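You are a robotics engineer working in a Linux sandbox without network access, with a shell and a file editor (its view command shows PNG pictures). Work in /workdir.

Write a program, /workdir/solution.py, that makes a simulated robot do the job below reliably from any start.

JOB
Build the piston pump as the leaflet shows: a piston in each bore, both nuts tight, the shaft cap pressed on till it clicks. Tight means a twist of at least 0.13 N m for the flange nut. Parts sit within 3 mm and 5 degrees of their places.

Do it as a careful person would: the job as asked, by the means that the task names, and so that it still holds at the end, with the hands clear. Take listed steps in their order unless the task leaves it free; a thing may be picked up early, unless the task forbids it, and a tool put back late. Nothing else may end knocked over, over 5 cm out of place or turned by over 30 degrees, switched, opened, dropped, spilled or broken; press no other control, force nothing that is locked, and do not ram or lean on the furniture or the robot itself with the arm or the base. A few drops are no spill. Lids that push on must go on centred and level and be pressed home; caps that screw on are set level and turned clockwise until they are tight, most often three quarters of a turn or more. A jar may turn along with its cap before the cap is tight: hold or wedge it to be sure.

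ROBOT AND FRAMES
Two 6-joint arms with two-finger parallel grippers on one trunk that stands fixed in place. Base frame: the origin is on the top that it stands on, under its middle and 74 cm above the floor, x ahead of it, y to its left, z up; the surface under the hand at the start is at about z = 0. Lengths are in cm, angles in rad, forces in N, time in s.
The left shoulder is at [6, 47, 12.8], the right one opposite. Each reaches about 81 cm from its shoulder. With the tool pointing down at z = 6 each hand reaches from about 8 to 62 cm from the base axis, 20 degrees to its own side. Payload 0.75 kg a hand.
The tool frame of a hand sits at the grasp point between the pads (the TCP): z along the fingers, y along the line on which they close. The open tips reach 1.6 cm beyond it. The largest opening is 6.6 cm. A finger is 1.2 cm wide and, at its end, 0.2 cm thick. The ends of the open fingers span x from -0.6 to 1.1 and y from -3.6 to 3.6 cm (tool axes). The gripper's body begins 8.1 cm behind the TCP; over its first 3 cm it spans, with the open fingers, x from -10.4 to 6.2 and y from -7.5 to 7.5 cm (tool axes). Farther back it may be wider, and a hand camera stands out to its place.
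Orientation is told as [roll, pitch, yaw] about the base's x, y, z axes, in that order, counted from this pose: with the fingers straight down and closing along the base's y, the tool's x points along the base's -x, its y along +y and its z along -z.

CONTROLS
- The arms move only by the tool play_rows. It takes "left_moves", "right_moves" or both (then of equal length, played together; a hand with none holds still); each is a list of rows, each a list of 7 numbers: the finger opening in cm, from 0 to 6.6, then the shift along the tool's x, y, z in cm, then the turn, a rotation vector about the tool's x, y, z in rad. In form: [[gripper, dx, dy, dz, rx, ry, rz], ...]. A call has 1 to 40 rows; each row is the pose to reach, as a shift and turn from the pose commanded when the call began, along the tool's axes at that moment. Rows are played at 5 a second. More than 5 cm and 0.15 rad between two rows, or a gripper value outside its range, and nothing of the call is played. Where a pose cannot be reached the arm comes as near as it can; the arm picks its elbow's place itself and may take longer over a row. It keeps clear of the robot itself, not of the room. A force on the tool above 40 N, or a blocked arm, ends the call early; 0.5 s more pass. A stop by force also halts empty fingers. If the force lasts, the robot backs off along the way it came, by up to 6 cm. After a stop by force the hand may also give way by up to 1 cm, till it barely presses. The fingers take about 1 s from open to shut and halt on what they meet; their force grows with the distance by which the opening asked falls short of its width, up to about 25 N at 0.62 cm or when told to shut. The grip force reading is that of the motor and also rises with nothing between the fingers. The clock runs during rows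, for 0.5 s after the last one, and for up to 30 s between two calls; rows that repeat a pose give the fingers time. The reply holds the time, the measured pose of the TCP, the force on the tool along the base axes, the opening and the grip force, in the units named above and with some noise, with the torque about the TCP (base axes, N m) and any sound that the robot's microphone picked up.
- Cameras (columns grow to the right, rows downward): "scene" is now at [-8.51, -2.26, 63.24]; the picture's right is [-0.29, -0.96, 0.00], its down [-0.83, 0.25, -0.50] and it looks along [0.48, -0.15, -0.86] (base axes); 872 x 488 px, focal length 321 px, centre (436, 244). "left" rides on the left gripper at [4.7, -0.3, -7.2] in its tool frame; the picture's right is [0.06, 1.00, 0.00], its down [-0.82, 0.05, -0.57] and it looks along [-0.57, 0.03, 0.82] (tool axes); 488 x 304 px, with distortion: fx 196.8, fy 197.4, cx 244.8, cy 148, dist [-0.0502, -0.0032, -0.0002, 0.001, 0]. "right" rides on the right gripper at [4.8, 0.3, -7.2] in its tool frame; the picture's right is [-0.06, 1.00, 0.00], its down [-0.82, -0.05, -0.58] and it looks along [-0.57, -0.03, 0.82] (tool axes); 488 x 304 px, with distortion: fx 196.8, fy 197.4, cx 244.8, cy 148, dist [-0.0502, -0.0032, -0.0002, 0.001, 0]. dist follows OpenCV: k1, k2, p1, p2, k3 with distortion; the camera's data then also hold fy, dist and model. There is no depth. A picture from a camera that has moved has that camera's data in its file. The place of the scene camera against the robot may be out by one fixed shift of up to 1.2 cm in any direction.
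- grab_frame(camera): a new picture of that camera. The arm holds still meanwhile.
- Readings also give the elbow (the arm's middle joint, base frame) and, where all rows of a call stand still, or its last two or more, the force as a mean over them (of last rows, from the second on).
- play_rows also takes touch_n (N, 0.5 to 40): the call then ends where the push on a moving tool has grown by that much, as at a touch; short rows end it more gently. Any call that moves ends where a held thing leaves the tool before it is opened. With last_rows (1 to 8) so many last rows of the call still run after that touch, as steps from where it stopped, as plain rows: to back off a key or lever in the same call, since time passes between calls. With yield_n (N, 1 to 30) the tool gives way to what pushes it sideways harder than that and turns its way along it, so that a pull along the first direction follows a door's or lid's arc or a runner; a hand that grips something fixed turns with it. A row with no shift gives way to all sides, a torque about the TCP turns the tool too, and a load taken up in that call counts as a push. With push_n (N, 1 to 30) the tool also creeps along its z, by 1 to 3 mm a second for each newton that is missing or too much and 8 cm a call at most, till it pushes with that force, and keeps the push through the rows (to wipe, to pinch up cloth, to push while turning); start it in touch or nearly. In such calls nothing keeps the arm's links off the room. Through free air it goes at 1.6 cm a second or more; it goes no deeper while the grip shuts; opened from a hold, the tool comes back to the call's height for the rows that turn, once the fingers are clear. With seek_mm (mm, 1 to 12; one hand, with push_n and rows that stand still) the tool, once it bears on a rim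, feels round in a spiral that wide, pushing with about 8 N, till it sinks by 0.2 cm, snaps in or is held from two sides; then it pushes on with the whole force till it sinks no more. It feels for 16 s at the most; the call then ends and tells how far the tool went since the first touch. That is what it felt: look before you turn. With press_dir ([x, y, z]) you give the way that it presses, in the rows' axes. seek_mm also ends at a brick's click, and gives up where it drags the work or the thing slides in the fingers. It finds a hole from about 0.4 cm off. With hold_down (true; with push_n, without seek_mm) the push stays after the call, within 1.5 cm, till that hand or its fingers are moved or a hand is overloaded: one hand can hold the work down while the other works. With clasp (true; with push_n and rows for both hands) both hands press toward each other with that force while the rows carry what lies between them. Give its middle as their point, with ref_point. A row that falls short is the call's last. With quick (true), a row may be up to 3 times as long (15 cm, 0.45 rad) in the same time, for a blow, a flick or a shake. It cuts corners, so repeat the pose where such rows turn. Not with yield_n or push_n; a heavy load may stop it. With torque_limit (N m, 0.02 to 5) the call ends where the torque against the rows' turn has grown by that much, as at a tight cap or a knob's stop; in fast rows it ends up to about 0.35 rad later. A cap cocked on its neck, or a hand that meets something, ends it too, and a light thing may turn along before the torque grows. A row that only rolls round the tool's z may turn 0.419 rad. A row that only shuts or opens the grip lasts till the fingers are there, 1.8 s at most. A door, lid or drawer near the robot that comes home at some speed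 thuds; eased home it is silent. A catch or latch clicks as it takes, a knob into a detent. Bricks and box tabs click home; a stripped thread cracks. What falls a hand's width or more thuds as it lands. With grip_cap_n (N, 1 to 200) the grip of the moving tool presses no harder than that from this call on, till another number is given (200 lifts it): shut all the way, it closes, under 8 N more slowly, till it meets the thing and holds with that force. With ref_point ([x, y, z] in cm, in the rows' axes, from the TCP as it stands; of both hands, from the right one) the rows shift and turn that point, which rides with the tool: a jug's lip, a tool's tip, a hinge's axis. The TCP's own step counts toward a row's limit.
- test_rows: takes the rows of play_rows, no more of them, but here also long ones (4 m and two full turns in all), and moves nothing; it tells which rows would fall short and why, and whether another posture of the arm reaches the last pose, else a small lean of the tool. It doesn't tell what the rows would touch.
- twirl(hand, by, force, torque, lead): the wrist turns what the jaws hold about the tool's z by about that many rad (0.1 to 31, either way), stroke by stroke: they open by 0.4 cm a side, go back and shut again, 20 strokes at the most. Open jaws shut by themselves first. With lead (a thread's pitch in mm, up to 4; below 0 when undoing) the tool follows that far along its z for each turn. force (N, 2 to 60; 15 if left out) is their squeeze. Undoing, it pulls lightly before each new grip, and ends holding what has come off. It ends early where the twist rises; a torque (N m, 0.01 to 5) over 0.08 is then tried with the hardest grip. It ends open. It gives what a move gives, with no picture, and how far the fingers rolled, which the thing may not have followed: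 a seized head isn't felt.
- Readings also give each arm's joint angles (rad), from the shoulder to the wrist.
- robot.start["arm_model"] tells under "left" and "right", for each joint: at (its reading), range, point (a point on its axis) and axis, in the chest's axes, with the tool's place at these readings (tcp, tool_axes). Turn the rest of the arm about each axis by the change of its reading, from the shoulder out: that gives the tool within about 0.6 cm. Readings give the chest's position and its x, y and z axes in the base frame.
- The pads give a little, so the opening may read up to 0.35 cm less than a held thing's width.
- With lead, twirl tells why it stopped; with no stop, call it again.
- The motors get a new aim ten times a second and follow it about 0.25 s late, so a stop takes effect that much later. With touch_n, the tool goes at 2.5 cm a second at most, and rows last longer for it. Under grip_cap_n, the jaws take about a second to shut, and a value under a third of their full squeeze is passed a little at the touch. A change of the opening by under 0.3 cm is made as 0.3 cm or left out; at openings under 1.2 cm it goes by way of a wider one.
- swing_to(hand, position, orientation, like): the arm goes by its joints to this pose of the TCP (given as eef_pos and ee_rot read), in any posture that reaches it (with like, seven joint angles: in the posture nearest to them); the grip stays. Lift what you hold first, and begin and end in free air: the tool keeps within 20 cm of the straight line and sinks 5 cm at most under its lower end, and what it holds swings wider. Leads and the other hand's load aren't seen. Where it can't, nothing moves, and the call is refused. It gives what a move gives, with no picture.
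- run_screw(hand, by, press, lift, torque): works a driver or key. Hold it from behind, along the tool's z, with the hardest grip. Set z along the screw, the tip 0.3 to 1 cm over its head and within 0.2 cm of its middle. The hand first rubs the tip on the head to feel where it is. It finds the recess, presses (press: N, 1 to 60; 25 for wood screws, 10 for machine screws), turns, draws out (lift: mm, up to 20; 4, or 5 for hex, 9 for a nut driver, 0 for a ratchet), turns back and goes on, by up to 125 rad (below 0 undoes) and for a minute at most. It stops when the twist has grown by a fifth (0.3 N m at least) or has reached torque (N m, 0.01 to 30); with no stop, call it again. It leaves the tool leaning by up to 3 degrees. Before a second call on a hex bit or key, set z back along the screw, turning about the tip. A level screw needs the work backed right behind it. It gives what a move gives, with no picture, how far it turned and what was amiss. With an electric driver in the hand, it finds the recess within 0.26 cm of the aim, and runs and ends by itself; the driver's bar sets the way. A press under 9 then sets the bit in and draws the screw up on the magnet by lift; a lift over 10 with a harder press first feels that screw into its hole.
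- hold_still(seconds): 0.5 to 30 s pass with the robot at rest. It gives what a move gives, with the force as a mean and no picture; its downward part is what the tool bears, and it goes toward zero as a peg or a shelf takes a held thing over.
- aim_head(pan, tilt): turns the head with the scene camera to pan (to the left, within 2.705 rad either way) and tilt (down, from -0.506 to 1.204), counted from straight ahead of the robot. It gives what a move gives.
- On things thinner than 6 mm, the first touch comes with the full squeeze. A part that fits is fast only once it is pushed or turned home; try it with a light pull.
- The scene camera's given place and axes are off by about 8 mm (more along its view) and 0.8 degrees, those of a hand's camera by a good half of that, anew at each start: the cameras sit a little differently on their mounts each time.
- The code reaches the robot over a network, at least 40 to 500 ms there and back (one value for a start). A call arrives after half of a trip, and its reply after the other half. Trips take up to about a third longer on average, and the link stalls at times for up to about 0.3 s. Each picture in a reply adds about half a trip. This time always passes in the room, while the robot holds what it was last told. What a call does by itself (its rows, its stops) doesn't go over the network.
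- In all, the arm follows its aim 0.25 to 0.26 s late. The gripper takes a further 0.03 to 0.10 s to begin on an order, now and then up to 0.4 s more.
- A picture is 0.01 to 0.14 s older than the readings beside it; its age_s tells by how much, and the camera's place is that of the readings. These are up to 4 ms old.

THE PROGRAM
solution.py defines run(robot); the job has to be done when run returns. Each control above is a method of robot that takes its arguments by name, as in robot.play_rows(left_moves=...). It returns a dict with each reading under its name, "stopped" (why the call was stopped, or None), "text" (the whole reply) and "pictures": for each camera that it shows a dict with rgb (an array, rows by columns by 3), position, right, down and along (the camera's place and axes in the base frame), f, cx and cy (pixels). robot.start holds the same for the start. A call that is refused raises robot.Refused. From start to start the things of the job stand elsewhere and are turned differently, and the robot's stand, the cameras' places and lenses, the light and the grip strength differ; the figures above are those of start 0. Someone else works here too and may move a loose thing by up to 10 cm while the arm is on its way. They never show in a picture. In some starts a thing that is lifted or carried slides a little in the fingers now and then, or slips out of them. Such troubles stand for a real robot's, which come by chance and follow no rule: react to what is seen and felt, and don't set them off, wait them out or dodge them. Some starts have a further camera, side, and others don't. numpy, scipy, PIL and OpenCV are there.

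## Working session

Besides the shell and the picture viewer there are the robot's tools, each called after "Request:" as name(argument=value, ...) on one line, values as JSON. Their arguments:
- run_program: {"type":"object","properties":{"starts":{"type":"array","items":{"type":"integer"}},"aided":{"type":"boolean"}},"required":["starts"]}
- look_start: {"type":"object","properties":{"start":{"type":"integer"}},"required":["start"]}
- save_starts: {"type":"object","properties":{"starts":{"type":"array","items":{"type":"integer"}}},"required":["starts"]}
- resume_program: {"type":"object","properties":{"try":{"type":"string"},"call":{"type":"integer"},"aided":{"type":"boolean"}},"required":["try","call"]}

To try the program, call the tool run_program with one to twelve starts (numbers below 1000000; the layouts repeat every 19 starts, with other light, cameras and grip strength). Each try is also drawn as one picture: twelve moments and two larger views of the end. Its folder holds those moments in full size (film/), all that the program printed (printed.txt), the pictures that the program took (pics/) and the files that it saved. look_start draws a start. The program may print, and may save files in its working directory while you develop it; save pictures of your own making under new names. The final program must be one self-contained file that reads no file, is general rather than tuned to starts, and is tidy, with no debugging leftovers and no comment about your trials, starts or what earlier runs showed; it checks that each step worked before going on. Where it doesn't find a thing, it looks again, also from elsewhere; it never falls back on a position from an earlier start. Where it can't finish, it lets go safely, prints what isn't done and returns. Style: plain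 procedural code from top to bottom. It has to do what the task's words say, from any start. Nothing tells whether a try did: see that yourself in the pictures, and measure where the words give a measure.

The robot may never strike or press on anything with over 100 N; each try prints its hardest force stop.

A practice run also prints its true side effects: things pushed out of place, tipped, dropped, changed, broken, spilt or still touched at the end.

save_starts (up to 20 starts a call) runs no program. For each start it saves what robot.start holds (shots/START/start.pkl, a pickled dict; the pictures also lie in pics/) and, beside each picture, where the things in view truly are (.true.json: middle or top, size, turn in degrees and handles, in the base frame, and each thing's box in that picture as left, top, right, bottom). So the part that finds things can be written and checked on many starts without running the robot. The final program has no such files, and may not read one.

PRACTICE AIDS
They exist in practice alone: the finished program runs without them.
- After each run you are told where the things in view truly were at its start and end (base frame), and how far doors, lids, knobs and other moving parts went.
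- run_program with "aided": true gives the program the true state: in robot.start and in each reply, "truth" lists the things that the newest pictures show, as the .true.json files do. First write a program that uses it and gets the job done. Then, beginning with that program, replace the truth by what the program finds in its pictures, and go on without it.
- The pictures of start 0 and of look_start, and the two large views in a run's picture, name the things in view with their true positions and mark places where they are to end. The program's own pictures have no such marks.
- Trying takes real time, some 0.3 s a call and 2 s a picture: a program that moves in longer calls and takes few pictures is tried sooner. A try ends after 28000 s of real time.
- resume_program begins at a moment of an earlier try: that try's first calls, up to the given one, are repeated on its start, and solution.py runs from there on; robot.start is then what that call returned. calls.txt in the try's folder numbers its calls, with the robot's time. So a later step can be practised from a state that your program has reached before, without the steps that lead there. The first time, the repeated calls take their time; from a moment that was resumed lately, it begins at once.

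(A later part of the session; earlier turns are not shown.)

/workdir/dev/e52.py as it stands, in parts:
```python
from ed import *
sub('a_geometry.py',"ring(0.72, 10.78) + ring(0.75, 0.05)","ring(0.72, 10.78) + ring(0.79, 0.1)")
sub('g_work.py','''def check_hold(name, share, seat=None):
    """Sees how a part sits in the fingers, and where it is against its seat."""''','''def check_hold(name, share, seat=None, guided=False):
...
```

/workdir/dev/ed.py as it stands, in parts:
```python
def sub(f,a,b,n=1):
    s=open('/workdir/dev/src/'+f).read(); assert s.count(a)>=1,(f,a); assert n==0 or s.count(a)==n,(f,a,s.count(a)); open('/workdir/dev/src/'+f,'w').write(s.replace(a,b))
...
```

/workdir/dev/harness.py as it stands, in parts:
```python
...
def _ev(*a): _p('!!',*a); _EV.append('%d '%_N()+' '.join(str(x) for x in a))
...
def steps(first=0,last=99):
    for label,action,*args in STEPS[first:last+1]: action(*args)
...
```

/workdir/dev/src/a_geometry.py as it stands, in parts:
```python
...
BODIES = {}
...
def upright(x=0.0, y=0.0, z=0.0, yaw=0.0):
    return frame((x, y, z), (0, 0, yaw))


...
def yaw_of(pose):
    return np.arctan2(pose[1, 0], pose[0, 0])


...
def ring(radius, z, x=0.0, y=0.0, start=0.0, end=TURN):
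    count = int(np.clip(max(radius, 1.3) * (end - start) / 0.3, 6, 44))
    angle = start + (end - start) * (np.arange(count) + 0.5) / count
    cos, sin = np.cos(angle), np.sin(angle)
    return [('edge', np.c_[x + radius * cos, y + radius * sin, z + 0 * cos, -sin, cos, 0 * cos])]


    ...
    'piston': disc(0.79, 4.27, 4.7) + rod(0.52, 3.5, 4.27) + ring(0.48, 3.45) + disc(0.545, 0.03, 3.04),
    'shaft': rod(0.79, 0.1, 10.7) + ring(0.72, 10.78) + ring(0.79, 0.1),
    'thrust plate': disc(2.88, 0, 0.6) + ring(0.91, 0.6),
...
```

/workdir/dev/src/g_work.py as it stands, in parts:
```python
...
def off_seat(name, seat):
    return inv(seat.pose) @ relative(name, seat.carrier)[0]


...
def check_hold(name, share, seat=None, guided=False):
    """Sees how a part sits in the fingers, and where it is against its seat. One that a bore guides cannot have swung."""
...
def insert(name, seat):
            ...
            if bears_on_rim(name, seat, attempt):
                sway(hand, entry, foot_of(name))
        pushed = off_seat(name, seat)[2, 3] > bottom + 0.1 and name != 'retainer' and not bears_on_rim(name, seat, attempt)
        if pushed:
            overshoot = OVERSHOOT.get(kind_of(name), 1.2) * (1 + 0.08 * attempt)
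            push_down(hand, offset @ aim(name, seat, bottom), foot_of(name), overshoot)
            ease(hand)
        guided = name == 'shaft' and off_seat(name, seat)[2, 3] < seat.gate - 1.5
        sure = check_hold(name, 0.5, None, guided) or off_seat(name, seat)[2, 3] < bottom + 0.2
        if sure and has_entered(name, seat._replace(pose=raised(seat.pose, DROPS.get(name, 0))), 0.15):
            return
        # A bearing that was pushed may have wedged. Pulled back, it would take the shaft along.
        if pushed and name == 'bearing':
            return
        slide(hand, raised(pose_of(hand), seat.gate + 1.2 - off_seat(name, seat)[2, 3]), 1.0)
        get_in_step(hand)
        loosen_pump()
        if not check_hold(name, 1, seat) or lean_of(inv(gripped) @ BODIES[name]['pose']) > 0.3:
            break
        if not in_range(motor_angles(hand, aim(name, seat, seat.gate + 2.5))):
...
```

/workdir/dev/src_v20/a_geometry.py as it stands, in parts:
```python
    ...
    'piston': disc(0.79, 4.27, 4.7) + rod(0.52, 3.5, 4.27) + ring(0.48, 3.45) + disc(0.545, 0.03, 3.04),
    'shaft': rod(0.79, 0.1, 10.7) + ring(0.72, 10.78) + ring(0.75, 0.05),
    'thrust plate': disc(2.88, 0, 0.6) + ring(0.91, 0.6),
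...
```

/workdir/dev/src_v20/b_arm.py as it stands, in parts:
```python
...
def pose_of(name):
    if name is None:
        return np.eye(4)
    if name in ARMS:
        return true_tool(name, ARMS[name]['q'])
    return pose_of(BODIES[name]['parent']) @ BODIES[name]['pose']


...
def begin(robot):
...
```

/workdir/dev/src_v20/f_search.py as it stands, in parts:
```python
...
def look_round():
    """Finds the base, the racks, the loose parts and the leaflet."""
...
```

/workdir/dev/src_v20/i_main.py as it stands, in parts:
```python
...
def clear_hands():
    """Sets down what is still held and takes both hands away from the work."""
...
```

```bash
cd /workdir/dev; cat src/f_search.py src/h_special.py src/i_main.py
```

```text
# ---------------------------------------------------------------- looking round

# Places to look from: distance from the shoulder, and angle toward the middle.
LOOKOUTS = ((24, 15), (24, 55), (24, 90), (40, 62), (42, 38), (42, 14))
MORE_LOOKOUTS = ((38, 85), (30, 115), (30, -20), (52, 55), (54, 25))
HIGH = 36
FLAT = (0.3, 0.3, 0.05, 0.015, 0.015, 0.1)
LEANING = (0.4, 0.4, 0.8, 0.15, 0.15, 0.1)
LEANS = {'valve plate': (0, 0.35, 0.7), 'retainer': (0, 0.35, 0.7), 'thrust plate': (0, 0.35, 0.7),
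         'piston': (1.51, 1.2, 0), 'shaft': (TURN / 4, 1.3, 0)}


def lookout(hand, distance, degrees):
    shoulder = ARMS[hand]['shoulder']
    heading = -np.sign(shoulder[1]) * np.radians(degrees)
    position = (*shoulder[:2] + polar(min(distance, 42), heading), HIGH)
    return tool_pose(position, heading, np.clip((distance - 30) / 45, 0, 0.55))


def look_at(point, height, turn=0.0):
    """Takes a picture of a place from about this high over it, with the hand that has the better view."""
    solids, points, choices = obstacles(), hull_points(OPEN), []
    for hand in HANDS:
        heading = bearing_from(hand, point) + turn
        for back, tilt, more in grid(np.arange(-3, 37, 3), TILTS, (0, 8)):
            tool = tool_pose(point + (*polar(-back, heading), height + more), heading, tilt)
            _, down, ahead = moved(inv(tool @ MOUNTS[hand]), point)
            cost = 0.1 * np.hypot(down, ahead) + 4 * abs(np.arctan2(down, ahead) + 0.2) + tilt + 0.4 * (hand != STATE['busy'])
            if not choices or cost < min(choices, key=lambda choice: choice[0])[0]:
                choices.append((cost + awkwardness(hand, tool, 0, points, solids), hand, tool))
    _, hand, tool = min(choices, key=lambda choice: choice[0])
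    ARMS[hand]['opening'] = OPEN
    travel(hand, tool)
    return look(hand)


def views_of_leads(names, tried):
    """Closer pictures of the places where something like these things was seen, while the things are missing."""
    while True:
        leads = [(merit, name, *point) for merit, name, point in STATE['leads']
                 if name in names and name not in BODIES and not is_near(point, tried, 5) and not is_taken(point, name)]
        if not leads or len(tried) > 11:
            return
        _, name, *point = max(leads)
        tried.append(np.array(point))
        yield look_at(tried[-1], 24 if name in PAINTED else 16)


def views_round(point, names):
    """Pictures of a place and its surroundings, and then of all the table."""
    tried = []
    for offset in ((0, 0), (9, 0), (-9, 0), (0, 12), (0, -12)) if point is not None else ():
        yield look_at(point * (1, 1, 0) + (*offset, 0), 24)
        yield from views_of_leads(names, tried)
    for hand in sorted(HANDS, key=lambda hand: hand != STATE['busy']):
        for place in MORE_LOOKOUTS + LOOKOUTS:
            yield from views_of_leads(names, tried)
            travel(hand, lookout(hand, *place))
            yield look(hand)


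def unexplained(view, height):
    """The view without the edges of known things, and without all that stands higher than this or hides it."""
    size, eye = view['valid'].shape, pose_of(view['camera'])[:3, 3]
    points = on_plane(view, np.mgrid[1.5:size[0]:4, 1.5:size[1]:4][::-1].reshape(2, -1).T, height)
    solids = np.concatenate([obstacles()[1:], solids_of([view['hand'] + ' fingers'], np.eye(4))])
    free = in_work_area(points, 4) & (norm((points - eye)[:, :2], axis=1) < 1.3 * eye[2])
    free &= ~np.concatenate([hidden(some, eye, solids, 0, 0.1) for some in np.array_split(points, 8)])
    mask = cv2.resize(free.reshape(-1, int(np.ceil((size[1] - 1.5) / 4))).astype(np.uint8), size[::-1])
    for name in filter(shape_of, BODIES):
        edges, pose = visible_edges(view, name)[0], relative(name, view['camera'])[0]
        edges = np.vstack([edges, edges - (0, 0, 1.2 * (name in PAINTED), 0, 0, 0)])
        dashes = np.stack([project(view, moved(pose, edges[:, :3] + reach * edges[:, 3:])) for reach in (-0.45, 0.45)], 1)
        cv2.polylines(mask, dashes.round().astype(np.int32), False, 0, 3)
    return {**view, 'fields': {0: view['fields'][0] * mask[..., None]}}


def corners_of(name):
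    return np.vstack(pieces_of(shape_of_kind(name), 'edge'))[:, :3]


def leaning(name, lean):
    """A part's pose when it leans this much with its middle over the origin, and the edges that it then shows from above."""
    pose = frame(rotation=(0, lean, 0)) @ upright(z=-part_of(name).height / 2)
    place_body(name, None, pose, np.zeros(6))
    eye = moved(inv(pose), np.array([0, 0, 50]))
    edges, own = edges_of(name, eye), solids_of([name], pose)
    drop_body(name)
    pose = raised(pose, -moved(pose, corners_of(name))[:, 2].min())
    edges = edges[~hidden(edges[:, :3], eye, own, 0.08, -0.01)]
    edges = carried(pose, edges if lean > 1 else circles_of(edges))
    edges = edges[np.abs(edges[:, 5]) < 0.8]
    gaps, spread = norm(edges[:, None, :2] - edges[:, :2], axis=2), [0]
    while len(spread) < 45 and gaps[spread].min(0).max() > 0.2:
        spread.append(gaps[spread].min(0).argmax())
    return pose, edges[spread]


def yellowness(colours):
    return (colours[..., 0] - colours[..., 2]) / (colours[..., 0] + colours[..., 2] + 20)


def piston_colours(view, pose, spots):
    """From 0 to 1: how clearly the picture shows a white streak that ends in a brass head at each spot."""
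    marks = moved(pose, np.vstack([grid((0,), (0, -1, 1), (0.4, 1.2, 2.0, 2.8)), (0, 0, 3.8), (0, 0, 4.4)]))
    image = cv2.GaussianBlur(view['image'], (0, 0), 1.0)
    colours = np.concatenate([sample(image, project(view, seen_at(view, marks, some)))
                              for some in np.array_split(spots, 1 + len(spots) // 9000)])
    white = colours[:, :12].min(2).reshape(-1, 3, 4)
    streak = np.clip((white[:, 0] - white[:, 1:].max(1)) / 45, -1, 1).mean(1)
    return np.clip(streak, 0, 1) * np.clip(yellowness(colours[:, 12:]).mean(1) / 0.42, 0, 1) ** 2


def facing(view, lean, spots):
    """From 0 to 1: how well a leaning part would face the camera at each spot. Seen edge on, any line would do for it."""
    foot, top = seen_at(view, np.array([(0, 0, 0), about_y(lean * (lean < 1))[:, 2]]), spots).transpose(1, 0, 2)
    return np.clip(((foot - top) * foot).sum(1) / norm(foot, axis=1) * 5 - 2.8, 0, 1)


def fallen_guesses(view, name, near=None):
    """Poses in which a part may have come to rest, the likeliest first."""
    found = []
    for heights in ((0, 1.2), (3, 4)):
        bare = unexplained(view, heights[-1] + 0.7)
        busy = cv2.blur((norm(bare['fields'][0], axis=2) > 0.7).astype(np.float32), (19, 19))[::2, ::2] > 0.12
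        for lean in LEANS.get(kind_of(name), (0, 0.4, TURN / 4)):
            pose, edges = leaning(name, lean)
            yaws = np.arange(0, TURN, TURN / (28 if lean > 1 else 18 if lean > 0.5 else 10)) if lean else [0]
            # A slim part stands only on the bare table, and shows no more than a small circle, which any speck resembles.
            stands = kind_of(name) in SLIM and not lean
            for height in {0} & {*heights} if stands else heights:
                points = on_plane(view, 2 * np.argwhere(busy)[:, ::-1], height + edges[:, 2].mean()) - (0, 0, edges[:, 2].mean())
                points = points if near is None else points[norm((points - near)[:, :2], axis=1) < 3.5]
                if not len(points):
                    continue
                spots = np.c_[np.repeat(points, len(yaws), 0), np.tile(yaws, len(points))]
                coloured = kind_of(name) == 'piston' and not stands
                likeness = piston_colours(view, pose, spots) if coloured else facing(view, lean, spots)
                spots, likeness = spots[likeness > 0.2], likeness[likeness > 0.2]
                scores = agreement(bare, edges, spots, 1.0) * np.sqrt(likeness) - 0.22 * stands
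                for _ in range(4):
                    if scores.max(initial=0) > 0.12:
                        spot = spots[scores.argmax()]
                        found.append((scores.max() - 0.02 * height - 0.05 * abs(np.sin(2 * lean)), upright(*spot) @ pose))
                        scores[norm(spots[:, :2] - spot[:2], axis=1) < 1.5] = 0
    return sorted(found, key=lambda guess: -guess[0])


def middle_of(name, pose):
    return moved(pose, np.array([0, 0, part_of(name).height / 2]))


def about_middle(name, doubt):
    pose = pose_of(name)
    return about(inv(pose) @ frame(middle_of(name, pose)), doubt)


def enter_fallen(name, pose, doubt):
    place_body(name, None, pose, np.full(6, 1e-3))
    loosen(name, about_middle(name, doubt))
    loosen(name, (0, 0, 0, 0, 0, 0.1 * (part_of(name).symmetry < ROUND)))


def could_rest(name, pose):
    """Whether a fitted pose is near the seat that it was tried on, or else on something and not inside it."""
    if BODIES[name]['parent']:
        return abs((pose - pose_of(name))[2, 3]) < 0.7
    return -0.35 < clearance(moved(pose, corners_of(name)), obstacles([name])) < 0.7


def choose_place(view, name, places, least):
    """Enters a part that is missing at the likeliest of some places, if the picture shows it at any of them.
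    Each place is a function that enters the part, with its arguments and a weight."""
    best, bar, before = None, 7, evidence(view)
    for weight, place, *arguments in places:
        place(name, *arguments)
        found = best_fit(view, name)
        if found['merit'] > least and found['share'] > 0.25:
            score = weight * (evidence_with(view, name, found) - before)
            if score > bar and could_rest(name, pose_of(view['camera']) @ found['pose']):
                best, bar = (place, arguments, found), score + 2
        drop_body(name)
    if best:
        place, arguments, found = best
        place(name, *arguments)
        take_in(name, view['camera'], found['pose'], found['cov'])
    return best is not None


def splines(view, end):
    """How much one end of the lying shaft (-1 its foot, 1 its top) looks splined: more streaky than the plain part next
    to it, and with another gleam."""
    pose = inv(camera_of(view)) @ pose_of('shaft')
    across = np.cross(pose[:3, 2], middle_of('shaft', pose))
    offsets = np.outer(np.linspace(-0.6, 0.6, 13), across / norm(across))
    outer, inner = (sample(view['image'].mean(2), project(view, moved(pose, axis)[:, None] + offsets)).mean(0)
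                    for axis in (grid((0,), (0,), 5.4 + end * reach + np.linspace(-0.4, 0.4, 5)) for reach in (3.7, 1.9)))
    step = min(np.abs(outer[2:-2] - inner[k:k + 9]).mean() for k in range(5))
    return step + 2 * (np.abs(np.diff(outer, 2)).mean() - np.abs(np.diff(inner, 2)).mean())


def orient_shaft(views):
    if sum(splines(view, 1) - splines(view, -1) for view in views) > 0:
        enter_fallen('shaft', pose_of('shaft') @ frame((0, 0, 10.8), (np.pi, 0, 0)), FLAT)


def find_fallen(view, name, point):
    """Enters a part that lies near a point in a close picture: flat on what is under it, or else leaning anyhow."""
    edges = np.vstack(pieces_of(shape_of_kind(name), 'edge'))
    edges, guesses, flat, askew = edges[edges[:, 2] > 0], fallen_guesses(view, name, point), [], []
    for score, pose in guesses[:10]:
        spun = [pose @ upright(yaw=spin) for spin in np.arange(0, TURN / part_of(name).symmetry, 0.08)]
        pose = max(spun, key=lambda turned: agreement(view, carried(turned, edges), np.zeros((1, 4)), 1.0)[0])
        if score > 0.6 * guesses[0][0]:
            askew.append((0.7 if kind_of(name) in SLIM else 0.9, enter_fallen, pose, LEANING))
            if abs(np.sin(2 * lean_of(pose))) < 0.2 and abs(clearance(moved(pose, corners_of(name)), obstacles())) < 0.3:
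                flat.append((1, enter_fallen, pose, FLAT))
    return choose_place(view, name, flat + askew, 0.42)


def hunt(view, name, tried, least):
    """Looks for a part that has fallen. It counts as found when two close pictures from different sides agree."""
    guesses = fallen_guesses(view, name)[:20]
    for score, pose in guesses:
        point = middle_of(name, pose)
        if score > min(0.25, max(least, 0.9 * guesses[0][0])) and not is_near(point, tried, 3):
            tried.append(point)
            views = []
            for turn in (0, 0.9, -0.9):
                views.append(look_at(point, 8, turn))
                survey(views[-1])
                if name in BODIES and track(views[-1], name, about_middle(name, FLAT if kind_of(name) in SLIM else LEANING)):
                    if name == 'shaft' and has_toppled(name):
                        orient_shaft(views)
                    return True
                lose(name)
                if not find_fallen(views[-1], name, point):
                    break
    lose(name)
    return False


def shows_brass(view, seat):
    """In outline, the head of a piston that is home hardly differs from its empty hole. In colour it does."""
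    head = moved(relative(seat.carrier, view['camera'])[0] @ seat.pose, grid((-0.25, 0.25), (-0.25, 0.25), (4.7,)))
    colours = sample(view['image'], project(view, head)[None])[0]
    return yellowness(colours).min() > 0.15 and colours[:, 0].min() > 80


def find_on_seat(view, name, seat, home=False):
    """Looks for a part that is home or, unless it must be, at any height on the way there. Near the top it may lean."""
    if name in BODIES:
        lose(name)
    refit_round(view, seat)
    top = seat.gate - 0.3
    places = [(1, place_body, seat.carrier, seat.pose, SEATED)]
    for height in () if home else np.linspace(0, top, 1 + int(np.ceil(top)))[1:]:
        doubt = GUIDED if seat.release and height < top else PERCHED
        places.append((0.8, place_body, seat.carrier, raised(seat.pose, height), doubt))
    if name == 'bearing' and not home:
        places.append((0.7, place_body, seat.carrier, raised(seat.pose, top - 0.2), WEDGED))
    if not choose_place(view, name, places, 0.4) and kind_of(name) == 'piston' and shows_brass(view, seat):
        place_body(name, seat.carrier, seat.pose, SEATED)
    return name in BODIES


def rack_of(name):
    return next((rack for rack, parts in RACKS.items() if name in parts), None)


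def vacancies(name):
    """The places on a part's rack that are made for its kind and are not known to be taken."""
    rack = rack_of(name)
    taken = [BODIES[other]['pose'][:3, 3] for other in children(rack)]
    return [frame(position) for other, position in RACKS[rack].items()
            if kind_of(other) == kind_of(name) and not is_near(np.array(position), taken, 1)]


def find(name, seat=None, doubtful=()):
    """Finds a thing that is missing: one that was not seen yet, was moved, or has fallen. Doubtful places and faint
    likenesses are left for a second round."""
    rack, last = rack_of(name), STATE['last_seen'].get(name)
    for tried, least in ((list(doubtful), 0.25), ([], 0.14)):
        if seat and last is not None and is_near(last, [seat_pose(seat)[:3, 3]], 5):
            top = seat_pose(seat)[:3, 3] + (0, 0, part_of(name).height)
            if any(find_on_seat(look_at(top, seat.gate + 4, turn), name, seat) for turn in (0, 0.8)):
                return
        for view in views_round(last, (name, rack)):
            survey(view)
            if name in BODIES:
                return
            places = [(1, place_body, rack, pose, IN_RACK) for pose in vacancies(name)] if rack in BODIES else []
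            if places and choose_place(view, name, places, 0.55):
                return
            if (rack in BODIES or name not in (*STATE['stock'], *PAINTED)) and hunt(view, name, tried, least):
                STATE['stock'].discard(name)
                return
    raise Stuck(f'the {name} was not found')


def look_round():
    """Finds the base, the racks, the loose parts and the leaflet."""
    views = []
    for hand in HANDS:
        fit(view_of(hand, STATE['robot'].start['pictures'][hand]), hand + ' fingers')
    for hand in HANDS:
        start = pose_of(hand)
        rising = [within_reach(hand, raised(start, height)) for height in np.linspace(0, max(1, HIGH - start[2, 3]), 6)[1:]]
        follow(hand, timed(hand, through([ARMS[hand]['q'], *rising, motor_angles(hand, lookout(hand, 26, 0))]), 3.0))
        get_in_step(hand)
    for hand in HANDS:
        for place in LOOKOUTS:
            follow(hand, timed(hand, through([ARMS[hand]['q'], motor_angles(hand, lookout(hand, *place))]), 3.0))
            views.append(look(hand))
            survey(views[-1])
        follow(hand, timed(hand, through([ARMS[hand]['q'], motor_angles(hand, lookout(hand, 26, 0))]), 3.0))
    if 'base' not in BODIES:
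        find('base')
        views.append(look_at(pose_of('base')[:3, 3], 30))
    face_base(views)
    find_leaflet(views)
    for name in LANDMARKS:
        if name not in BODIES:
            find(name)


# ---------------------------------------------------------------- pistons, nuts and cap

STROKE = TURN / 6
DROP_PER_STROKE = 0.025
TIGHT = 0.24
ROLL = np.eye(6)[5]


def check_seats(hand, seats, home=False):
    """Sees how high each of these parts stands in its seat."""
    view = look(hand)
    for name, seat in seats.items():
        if not find_on_seat(view, name, seat, home):
            raise Mishap(name)


def press(seats, beyond):
    """Presses one or two parts with the fingertips until they are home or this far beyond. Gives the height that is left:
    from above, touch tells that better than sight."""
    names = list(seats)
    seat, tops = seats[names[0]], tops_of(names)
    home = seat_pose(seat)[2, 3] + part_of(names[0]).height
    middle, across = tops.mean(0), tops[-1] - tops[0]
    headings = np.arctan2(across[1], across[0]) + TURN / 4 + np.arange(0, TURN, TURN / (2 if len(names) == 2 else 16))
    opening = STRADDLE if 'bearing' in seats else max(0.3, norm(across) - 0.25)
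    hand, (tool, _) = easiest([[tool_pose((*middle[:2], z + 0.4), heading, tilt) @ frame(-TIP) for z in (middle[2], home)]
                               for heading in headings for tilt in TILTS], 3.2, opening, names)
    tips = TIP + (0.4 * (lean_of(tool @ POINTING_DOWN) > 0.1), 0, 0.1)

    def over(points, height):
        pose = tool.copy()
        pose[:3, 3] = (*points.mean(0)[:2], points[:, 2].max() + height) - tool[:3, :3] @ tips
        return pose
    ARMS[hand]['opening'] = opening
    travel(hand, over(tops, 3.4))
    check_seats(hand, seats)
    if not all(is_seated(name, seats[name]) for name in names):
        return np.inf
    use_trim(hand, 'press', kind_of(names[0]))
    doubt = max(0, tops[:, 2].max() - tops_of(names)[:, 2].max())
    dive(hand, over(tops_of(names), doubt + 1.3), tips)
    refit_round(look(hand), seat)
    line_up(hand, over(tops_of(names), doubt + 0.5), tips, 0.1)
    homes = np.array(places_of(names)) if kind_of(names[0]) == 'piston' else tops_of(names)
    homes[:, 2] = home - beyond
    left = push_down(hand, over(homes, 0), tips, 4.2) - beyond
    slide(hand, raised(pose_of(hand), tops[:, 2].max() + 3.4 - moved(pose_of(hand), tips)[2]), 1.0)
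    loosen_pump()
    check_seats(hand, seats, left < 0.5)
    return left


def press_in(seats, clicks=0):
    """Brings one or two push-fit parts into their seats and presses them home, with as many clicks as they should give."""
    clicks += STATE['clicks']
    for attempt in range(6):
        for name, seat in seats.items():
            install(name, seat)
        try:
            if press(seats, 0.6 * (STATE['clicks'] < clicks)) < 0.25 + 0.05 * attempt and STATE['clicks'] >= clicks:
                break
        except Mishap as mishap:
            recover(mishap.args[0])
    else:
        raise Stuck(f'the {name} does not go home')
    for name, seat in seats.items():
        place_body(name, seat.carrier, seat.pose, IN_PLACE * PLAY['shaft'])
    if 'shaft' in seats:
        fit(look(STATE['busy']), 'shaft')


def fit_pistons(numbers):
    """The loose retainer tips if one piston is pushed into it alone. So the first two are stood on opposite holes and
    pressed in together; they then hold the retainer for the others."""
    release = 4.0 if len(numbers) == 2 else 2.1
    press_in({f'piston {number + 1}': Seat('barrel', upright(*polar(BORE_CIRCLE, number * TURN / 7), 1.1), 4.3, release)
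              for number in numbers})


def is_tight(hand, end):
    """Turns on in small steps until the twist about the stud stays high, or the nut's corners force the jaws apart."""
    arm, twists, width = ARMS[hand], [0, 0], ARMS[hand]['width']
    while arm['command'][5] < end + 0.3:
        reply = send(hand, [arm['command'] + 0.03 * ROLL] * 2)
        twists.append(reply[hand + '_wrist_torque'][2])
        width = min(width, arm['width'])
        if min(twists[-3:]) > TIGHT or arm['width'] > width + 0.045:
            print(f'The nut stops at {np.mean(twists[-3:]):.2f} N m, with a peak of {max(twists[-3:]):.2f}.')
            return np.mean(twists[-3:]) > 0.16 and max(twists[-3:]) > TIGHT
        if len(twists) > 6 and np.mean(twists[-4:]) < 0.09:
            break
    return False


def run_nut(name, hand, first, angle):
    """Screws a nut down by rolling the wrist to and fro, and tells whether it got tight. The jaws begin open round it."""
    arm, nut, lag = ARMS[hand], BODIES[name]['pose'], np.array([0, 0, -0.1])
    widest = part_of(name).width + 0.15 + 0.6 * lean_of(first @ POINTING_DOWN)

    def goal():
        return raised(pose_of('base') @ first, nut[2, 3])

    def stroke_start():
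        q = motor_angles(hand, frame(lag) @ goal())
        return q + (leads(hand, q)[1] + arm['trim']['angles']) * (1 - ROLL)
    start = stroke_start()
    send(hand, [start + angle * ROLL])
    for _ in range(48):
        lag = np.clip(lag + 0.5 * miss(hand, goal(), TIP * (0, 0, 1)), -0.7, 0.7)
        set_grip(hand, 0)
        if not part_of(name).width - 0.25 < arm['width'] < widest:
            return False
        angles = np.linspace(angle, STROKE, 2 + int((STROKE - angle) / (0.1 if nut[2, 3] < 5.4 else 0.22)))[1:]
        if send(hand, [start + turned * ROLL for turned in angles], torque_limit=0.13)['stopped']:
            return is_tight(hand, start[5] + STROKE)
        if arm['width'] > widest:
            return False
        nut[2, 3], arm['opening'] = max(5.2, nut[2, 3] - DROP_PER_STROKE), 2.6
        end, start, angle = arm['command'], stroke_start(), 0
        send(hand, [end, start + STROKE * ROLL, start])
    return False


def check_nut(hand, name):
    view = look(hand)
    refit_round(view, Seat('base', None, 0))
    loosen(name, (0.03, 0.03, 0.03, 0.005, 0.005, 0.25))
    if not track(view, name, (0.05, 0.05, 0.4, 0.02, 0.02, 0.2)):
        raise Mishap(name)


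def tighten(name, side):
    """The fingers have room for a sixth of a turn only, facing the housing and leaning a little away from it.
    At the edge of its reach the hand also has to lean aside, and then grips higher to stay off the nut's flange."""
    stud = pose_of('base') @ upright(side * STUD, 0, 0.4, np.pi * (side > 0))
    starts = [raised(stud, np.clip(0.8 * np.hypot(away, aside) - 0.06, 0, 0.25)) @ frame(rotation=(aside, -away, 0))
              @ tool_pose((0, 0, 0), heading + STROKE / 2) @ frame(-TIP * (0, 0, 1))
              for away, aside, heading in grid((0.08, 0, 0.16, 0.3), (0, -0.1, 0.1, -0.2, 0.2), (0, -0.15, 0.15, -0.3, 0.3))
              if aside or not heading]
    hand, (first, _) = easiest([[raised(start, 5.2), raised(start, 5.2) @ upright(yaw=STROKE)] for start in starts],
                               3.3, 2.6, [name], 0.3)
    first = inv(pose_of('base')) @ raised(first, -5.2)
    facing = yaw_of(first @ upright(yaw=STROKE / 2))

    def above(height, angle):
        return raised(pose_of('base') @ first, BODIES[name]['pose'][2, 3] + height) @ upright(yaw=angle)
    ARMS[hand]['opening'] = 2.8
    travel(hand, above(4.0, STROKE / 2))
    check_nut(hand, name)
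    angle = (facing - yaw_of(BODIES[name]['pose']) + 0.08) % STROKE - 0.08
    use_trim(hand, 'turn', name)
    dive(hand, above(1.8, angle), TIP)
    line_up(hand, above(0.05, angle), TIP, 0.12)
    tight = run_nut(name, hand, first, angle)
    BODIES[name]['pose'] = upright(side * STUD, 0, BODIES[name]['pose'][2, 3], yaw_of(relative(hand, 'base')[0]) + STROKE / 2)
    let_go(hand, 2.8, 3.5)
    check_nut(hand, name)
    return tight and BODIES[name]['pose'][2, 3] < 5.6


def fit_nut(name, side):
    for _ in range(24):
        if not on_pump(name):
            install(name, Seat('base', upright(side * STUD, 0, 5.2), 1.8, 1.1))
        try:
            if tighten(name, side):
                return
        except Mishap as mishap:
            recover(mishap.args[0])
    raise Stuck(f'{name} does not get tight')




# ---------------------------------------------------------------- the job

def nearer_stud():
    """The side of the base whose stud is nearer to the nuts."""
    return 1 if 'nut 1' not in BODIES or relative('nut 1', 'base')[0][0, 3] > 0 else -1


def fit_nuts():
    side = nearer_stud()
    fit_nut('nut 1', side)
    fit_nut('nut 2', -side)


STEPS = [
    ('valve plate', install, 'valve plate', Seat('base', upright(z=4.0), 1.6)),
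    ('barrel', install, 'barrel', Seat('base', upright(z=4.6), 1.0)),
    ('collar', install, 'collar', Seat('barrel', upright(z=4.0), 1.0)),
    ('retainer', install, 'retainer', Seat('barrel', upright(z=4.9), 0.5)),
    *[(f'piston in bore {numbers[0] + 1}', fit_pistons, numbers) for numbers in ((0, 3), (5,), (1,), (4,), (6,), (2,))],
    ('shaft', press_in, {'shaft': Seat('barrel', upright(z=1.0), 4.4, 0.1)}),
    ('thrust plate', install, 'thrust plate', Seat('barrel', upright(z=5.85), 5.95)),
    ('bearing', press_in, {'bearing': Seat('barrel', upright(z=6.4), 5.4, 4.3)}),
    ('housing', install, 'housing', Seat('base', upright(z=4.0), 7.0)),
    ('nuts', fit_nuts),
    ('cap', press_in, {'cap': Seat('barrel', upright(z=10.25), 1.55, 0.25)}, 1),
]


def clear_hands():
    """Sets down what is still held and takes both hands away from the work."""
    for arm in ARMS.values():
        if arm['held']:
            recover(arm['held'])
    if STATE['busy']:
        park(STATE['busy'])


def run(robot):
    begin(robot)
    done = 0
    try:
        look_round()
        for _, action, *arguments in STEPS:
            action(*arguments)
            done += 1
        print('The pump is built.')
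    except Exception as trouble:
        print(f'Stopped by {trouble!r}. Not done:', ', '.join(step[0] for step in STEPS[done:]))
    try:
        clear_hands()
    except Exception as trouble:
        print(f'The hands could not be cleared: {trouble!r}')
```

```bash
cd /workdir/dev; cat mk.sh pw.py harness.py; ls ../runs 2>/dev/null | tail -20; ls .. 
```

```text
#!/bin/bash
cd /workdir/dev; cat src/*.py harness.py "$@" > ../solution.py; python3 -m py_compile ../solution.py
def main(robot):
    whole(robot)


# ---- dev harness
import pickle as _pk, time as _time, traceback as _tb, types as _ty
np.set_printoptions(precision=2,suppress=True,linewidth=220)
_LOG=[]; _OFFSET=[0]; _OUT=[]; _V=[1]; _VIEW=[]; _CK={}; _EV=[]
def _N(): return len(_LOG)-1+_OFFSET[0]
def _p(*a): _OUT.append(' '.join(str(x) for x in a))
def _ev(*a): _p('!!',*a); _EV.append('%d '%_N()+' '.join(str(x) for x in a))
def _wrap(robot):
    w=_ty.SimpleNamespace(start=robot.start,Refused=robot.Refused); _LOG.append(('start',{},robot.start))
    def mk(n):
        def f(**kw):
            _flush()
            try: r=getattr(robot,n)(**kw)
            except robot.Refused as e:
                _LOG.append((n,kw,str(e))); _ev('REFUSED',n,e); raise
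            _LOG.append((n,kw,r)); STATE['reply']=r if 't' in r else STATE.get('reply')
            if r.get('stopped'): (_p if 'torque' in r['stopped'] else _ev)('STOPPED',_N(),r['stopped'][:90])
            for l in r.get('text','').split('\n'):
                if n!='test_rows' and any(k in l for k in ('ound','heard','short','could not','click')): _ev('TEXT',l[:100])
            return r
        return f
    for n in('play_rows','test_rows','grab_frame','twirl','swing_to','hold_still','aim_head'): setattr(w,n,mk(n))
    return w
def _dump(): return _pk.dumps((ARMS,BODIES,{k:v for k,v in STATE.items() if k not in('robot','views','reply')}))
def _t(): return (STATE.get('reply') or {}).get('t')
def ck(tag):
    _CK[tag]=(_N(),_dump()); _p('== checkpoint',tag,'call',_N(),'t',_t(),'cpu %.0f'%_time.process_time())
def restore(robot,blob):
    a,b,s=_pk.loads(blob); ARMS.update(a); BODIES.update(b); STATE.update(s); STATE['robot']=robot
    for k,v in dict(clicks=0,leads=[],aimed=None,shunned=[],last_seen={},stock={n for n in BODIES if BODIES[n]['parent'] in RACKS}).items(): STATE.setdefault(k,v)
    for h,a in ARMS.items():
        a.setdefault('in step',True)
        q=joints_for(h,read_tool(robot.start,h))
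        if np.abs(q-a['q']).max()>0.012: _ev('DESYNC',h,q-a['q']); a['command']=a['command']+q-a['q']; a['q']=q; a['in step']=False
def _step(k,label,action):
    def w(*args):
        _p('STEP',k,label); STATE['label']=label
        try: action(*args)
        except Exception as e: _ev('FAIL',label,repr(e),[(f.name,f.lineno) for f in _tb.extract_tb(e.__traceback__) if f.name[0]!='_' and f.name not in('f','run','main','w')][-5:]); ck('fail'); raise
        ck('s%d'%k)
    return w
STEPS[:]=[(s[0],_step(k,s[0],s[1]),*s[2:]) for k,s in enumerate(STEPS)]
def steps(first=0,last=99):
    for label,action,*args in STEPS[first:last+1]: action(*args)
whole=run
def run(robot):
    try: main(_wrap(robot)); _ev('END OK')
    except Exception as e: _ev('EXC',STATE.get('label'),repr(e),[(f.name,f.lineno) for f in _tb.extract_tb(e.__traceback__) if f.name[0]!='_' and f.name not in('f','run','main','w')][-5:])
    finally:
        _flush(); ck('end'); _pk.dump(_LOG,open('log.pkl','wb')); _pk.dump(_CK,open('ck.pkl','wb')); open('trace.txt','w').write('\n'.join(_OUT)+'\n')
        print('\n'.join(e[:230] for e in _EV[-7:]))
def _debug():
    g=globals()
    def hook(name,after=None,before=None):
        fn=g[name]
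        def w(*a,**k):
            pre=before(*a,**k) if before else None
            r=fn(*a,**k)
            if after: after(r,pre,*a,**k)
            return r
        g[name]=w
    def rad(hand,goal,pt): return (about_z(bearing_from(hand,goal[:3,3])).T@-miss(hand,goal,pt)*10).round(1)
    def bf(f,p0,view,name,search=None):
        if 'pose' in f: _p('    fit %-12s %.2f/%.2f'%(name,f['merit'],f['share']),twist(inv(p0)@f['pose']))
        if _VIEW and _VIEW[0] is view: _VIEW[2].append(name)
    hook('best_fit',bf,lambda view,name,search=None:relative(name,view['camera'])[0])
    hook('dive',lambda r,_,hand,goal,pt,*a,**k:_p('    dive',_N(),rad(hand,goal,pt),'rot',(twist(goal@inv(pose_of(hand)))[3:]*1e3).round(0),'n',ARMS[hand]['trim']['dives'],'trim',(ARMS[hand]['trim']['angles']*1e3).round(0)))
    def lk(v,_,hand): _VIEW[:]=[v,_N(),[]]; _p('  look',_N(),hand)
    hook('look',lk)
    hook('set_grip',lambda r,_,hand,o:_p('  grip',_N(),o,'-> width',r[hand+'_width'],'force',r[hand+'_grasp_force']))
    hook('travel',lambda r,_,hand,tool:_p('  travel',_N(),hand,tool[:3,3],'miss',miss(hand,tool,TIP),'t',_t()))
    hook('lower',lambda r,_,hand,goal,s=0:_p('    lower',_N(),pose_of(hand)[:3,3],'lag',rad(hand,goal,TIP),r[hand+'_force']))
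    hook('push_down',lambda r,_,hand,goal,pt,o:_p('  pushed',_N(),'left %.2f'%r,rad(hand,goal,pt)))
    hook('take',None,lambda name,hand,grip:_p('TAKE',name,hand,'tilt %.2f'%np.arccos(-grip[2,2]),pose_of(name)[:3,3]))
    hook('put',lambda r,_,name,seat:_p('  rests',name,twist(off_seat(name,seat))),lambda name,seat:_p('PUT',name,seat.carrier,twist(seat.pose)))
    hook('check_hold',lambda r,_,name,*a:_p('  hold',r,twist(POINTING_DOWN@BODIES[name]['pose'])))
    hook('retainer_tilt',lambda r,_,name:_p('    tilt %.3f'%r))
    hook('press',lambda r,_,*a:_p('  pressed',r),lambda seats,b:_p('PRESS',list(seats)))
    hook('find_on_seat',lambda r,_,view,name,seat,*a:_p('  onseat',name,r,twist(off_seat(name,seat)) if r else ''))
    hook('evidence',lambda r,_,view:_p('    fit ev %.0f'%r))
    hook('look_at',None,lambda point,height,turn=0:_p('  LOOK AT',point,height,turn))
    hook('slide',lambda r,_,hand,goal,s=0:_p('    slide',_N(),pose_of(hand)[:3,3]))
    hook('check_nut',lambda r,_,hand,name:_p('  nut',twist(BODIES[name]['pose'])))
    hook('recover',None,lambda name:(_ev('MISHAP',name,[f.name for f in _tb.extract_tb(__import__('sys').exc_info()[2]) if f.name not in('w','f')][-3:],pose_of(name)[:3,3] if name in BODIES else ''),ck('mishap%d'%_N())))
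    hook('look_round',lambda *a:(_p('  SURVEY',[(n,twist(pose_of(n))[[0,1,5]]) for n in (*LANDMARKS,'leaflet') if n in BODIES]),ck('survey')))
    hook('lose',None,lambda name:_p('    fit LOSE',name))
    hook('find',lambda r,_,name,*a:_ev('FOUND',name,BODIES[name]['parent'],twist(pose_of(name))))
    hook('hand_over',None,lambda name,seat:_p('HAND OVER',name))
    hook('tighten',lambda r,_,*a:_p('  TIGHT',r))
    def sd(r,_,hand,cmds,openings=(),**o):
        import sys
        if sys._getframe(2).f_code.co_name in('run_nut','is_tight'): _p('    S',_N(),pose_of(hand)[:3,3],'q6 %.3f'%ARMS[hand]['q'][5],((ARMS[hand]['command']-ARMS[hand]['q'])*1000).round().astype(int),r[hand+'_wrist_torque'][2],r[hand+'_force'],r[hand+'_width'],r['t'])
    hook('send',sd)
def _flush():
    if _V and _VIEW:
        view,n,names=_VIEW; _VIEW.clear(); S=2
        im=cv2.resize(np.clip(view['image'],0,255).astype(np.uint8),None,fx=S,fy=S,interpolation=cv2.INTER_CUBIC)[...,::-1].copy()
        col=((255,0,255),(0,255,255),(0,255,0),(0,0,255),(255,255,0))
        for k,nm in enumerate(dict.fromkeys(names)):
            if nm not in BODIES: continue
            e,_=visible_edges(view,nm)
            for u in project(view,moved(inv(pose_of(view['camera']))@pose_of(nm),e[:,:3])): cv2.circle(im,tuple(np.round(((u+.5)*S-.5)*16).astype(int).tolist()),12,col[k%5],-1,cv2.LINE_AA,4)
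        cv2.imwrite('o%03d.jpg'%n,im,[1,88])
_debug()
087_start215
087_start234
087_start253
091_start111
091_start117
091_start132
091_start158
092_start164
092_start165
092_start166
092_start167
092_start168
092_start169
092_start170
092_start171
092_start172
092_start173
092_start174
092_start175
093_start174
__pycache__
dev
pics
runs
shots
solution.py
start0
```

```bash
cd /workdir/dev; cat > e53.py <<'EOF'
from ed import *
sub('a_geometry.py',"ring(0.72, 10.78) + ring(0.79, 0.1)","ring(0.72, 10.78) + ring(0.75, 0.05)")
sub('g_work.py','''        sure = check_hold(name, 0.5, None, guided) or off_seat(name, seat)[2, 3] < bottom + 0.2
''','''        sure = check_hold(name, 0.5, None, guided)
        # The hand's depth proves nothing for a shaft that has met the rim before: it may have swung aside.
        sure = sure or off_seat(name, seat)[2, 3] < bottom + 0.2 and not (name == 'shaft' and attempt)
''')
EOF
PYTHONPATH=. python3 e53.py; python3 und.py
cat > p24.py <<'EOF'
def main(robot):
    begin(robot); look_round()
    y0=yaw_of(pose_of('housing'))
    BODIES['housing']['pose']=BODIES['housing']['pose']@upright(yaw=0.9)
    fn=check_ears
    def ce():
        a=yaw_of(pose_of('housing')); fn(); _ev('EARS',round(np.degrees(a)),'->',round(np.degrees(yaw_of(pose_of('housing')))),'survey',round(np.degrees(y0)),'cpu %.0f'%_time.process_time())
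    globals()['check_ears']=ce
    steps(13,13)
    clear_hands()
EOF
./mk.sh p24.py; grep -n "def lose" -A14 src/*.py; grep -n "def place_body" -A16 src/*.py; grep -n "^SEATED\|^NUDGED" src/*.py
```

```text
unused ['fit_pistons', 'run']
long []
src/d_find.py:66:def lose(name):
src/d_find.py-67-    """Forgets a thing that is not where it was, but not where to begin looking for it."""
src/d_find.py-68-    STATE['leads'] = [lead for lead in STATE['leads'] if lead[1] != name]
src/d_find.py-69-    if name in BODIES:
src/d_find.py-70-        STATE['last_seen'].update(dict.fromkeys([name, *children(name)], pose_of(name)[:3, 3]))
src/d_find.py-71-        drop_body(name)
src/d_find.py-72-
src/d_find.py-73-
src/d_find.py-74-def enter(name, pose):
src/d_find.py-75-    """Enters a thing that stands on the table, a rack together with its parts."""
src/d_find.py-76-    place_body(name, None, pose, ON_TABLE)
src/d_find.py-77-    for part, position in RACKS.get(name, {}).items():
src/d_find.py-78-        if part in STATE['stock']:
src/d_find.py-79-            place_body(part, name, frame(position), IN_RACK)
src/d_find.py-80-
src/b_arm.py:115:def place_body(name, parent, pose, doubt):
src/b_arm.py-116-    """Enters a body, or enters it anew, at a pose relative to its parent: another body, a hand or the room (None)."""
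src/b_arm.py-117-    slot = BODIES[name]['slot'] if name in BODIES else STATE['spare'].pop() if STATE['spare'] else new_slot(SLOT)
src/b_arm.py-118-    BODIES[name] = {'parent': parent, 'pose': pose, 'slot': slot}
src/b_arm.py-119-    forget(slot, doubt)
src/b_arm.py-120-
src/b_arm.py-121-
src/b_arm.py-122-def pose_of(name):
src/b_arm.py-123-    if name is None:
src/b_arm.py-124-        return np.eye(4)
src/b_arm.py-125-    if name in ARMS:
src/b_arm.py-126-        return true_tool(name, ARMS[name]['q'])
src/b_arm.py-127-    return pose_of(BODIES[name]['parent']) @ BODIES[name]['pose']
src/b_arm.py-128-
src/b_arm.py-129-
src/b_arm.py-130-def sensitivity(name):
src/b_arm.py-131-    """How a body's pose in the room changes with the filter's state."""
src/d_find.py:5:SEATED = (0.06, 0.06, 0.03, 0.015, 0.015, 0.2)
src/d_find.py:9:NUDGED = np.array([0.5, 0.5, 0.02, 0.003, 0.003, 0.08])
```

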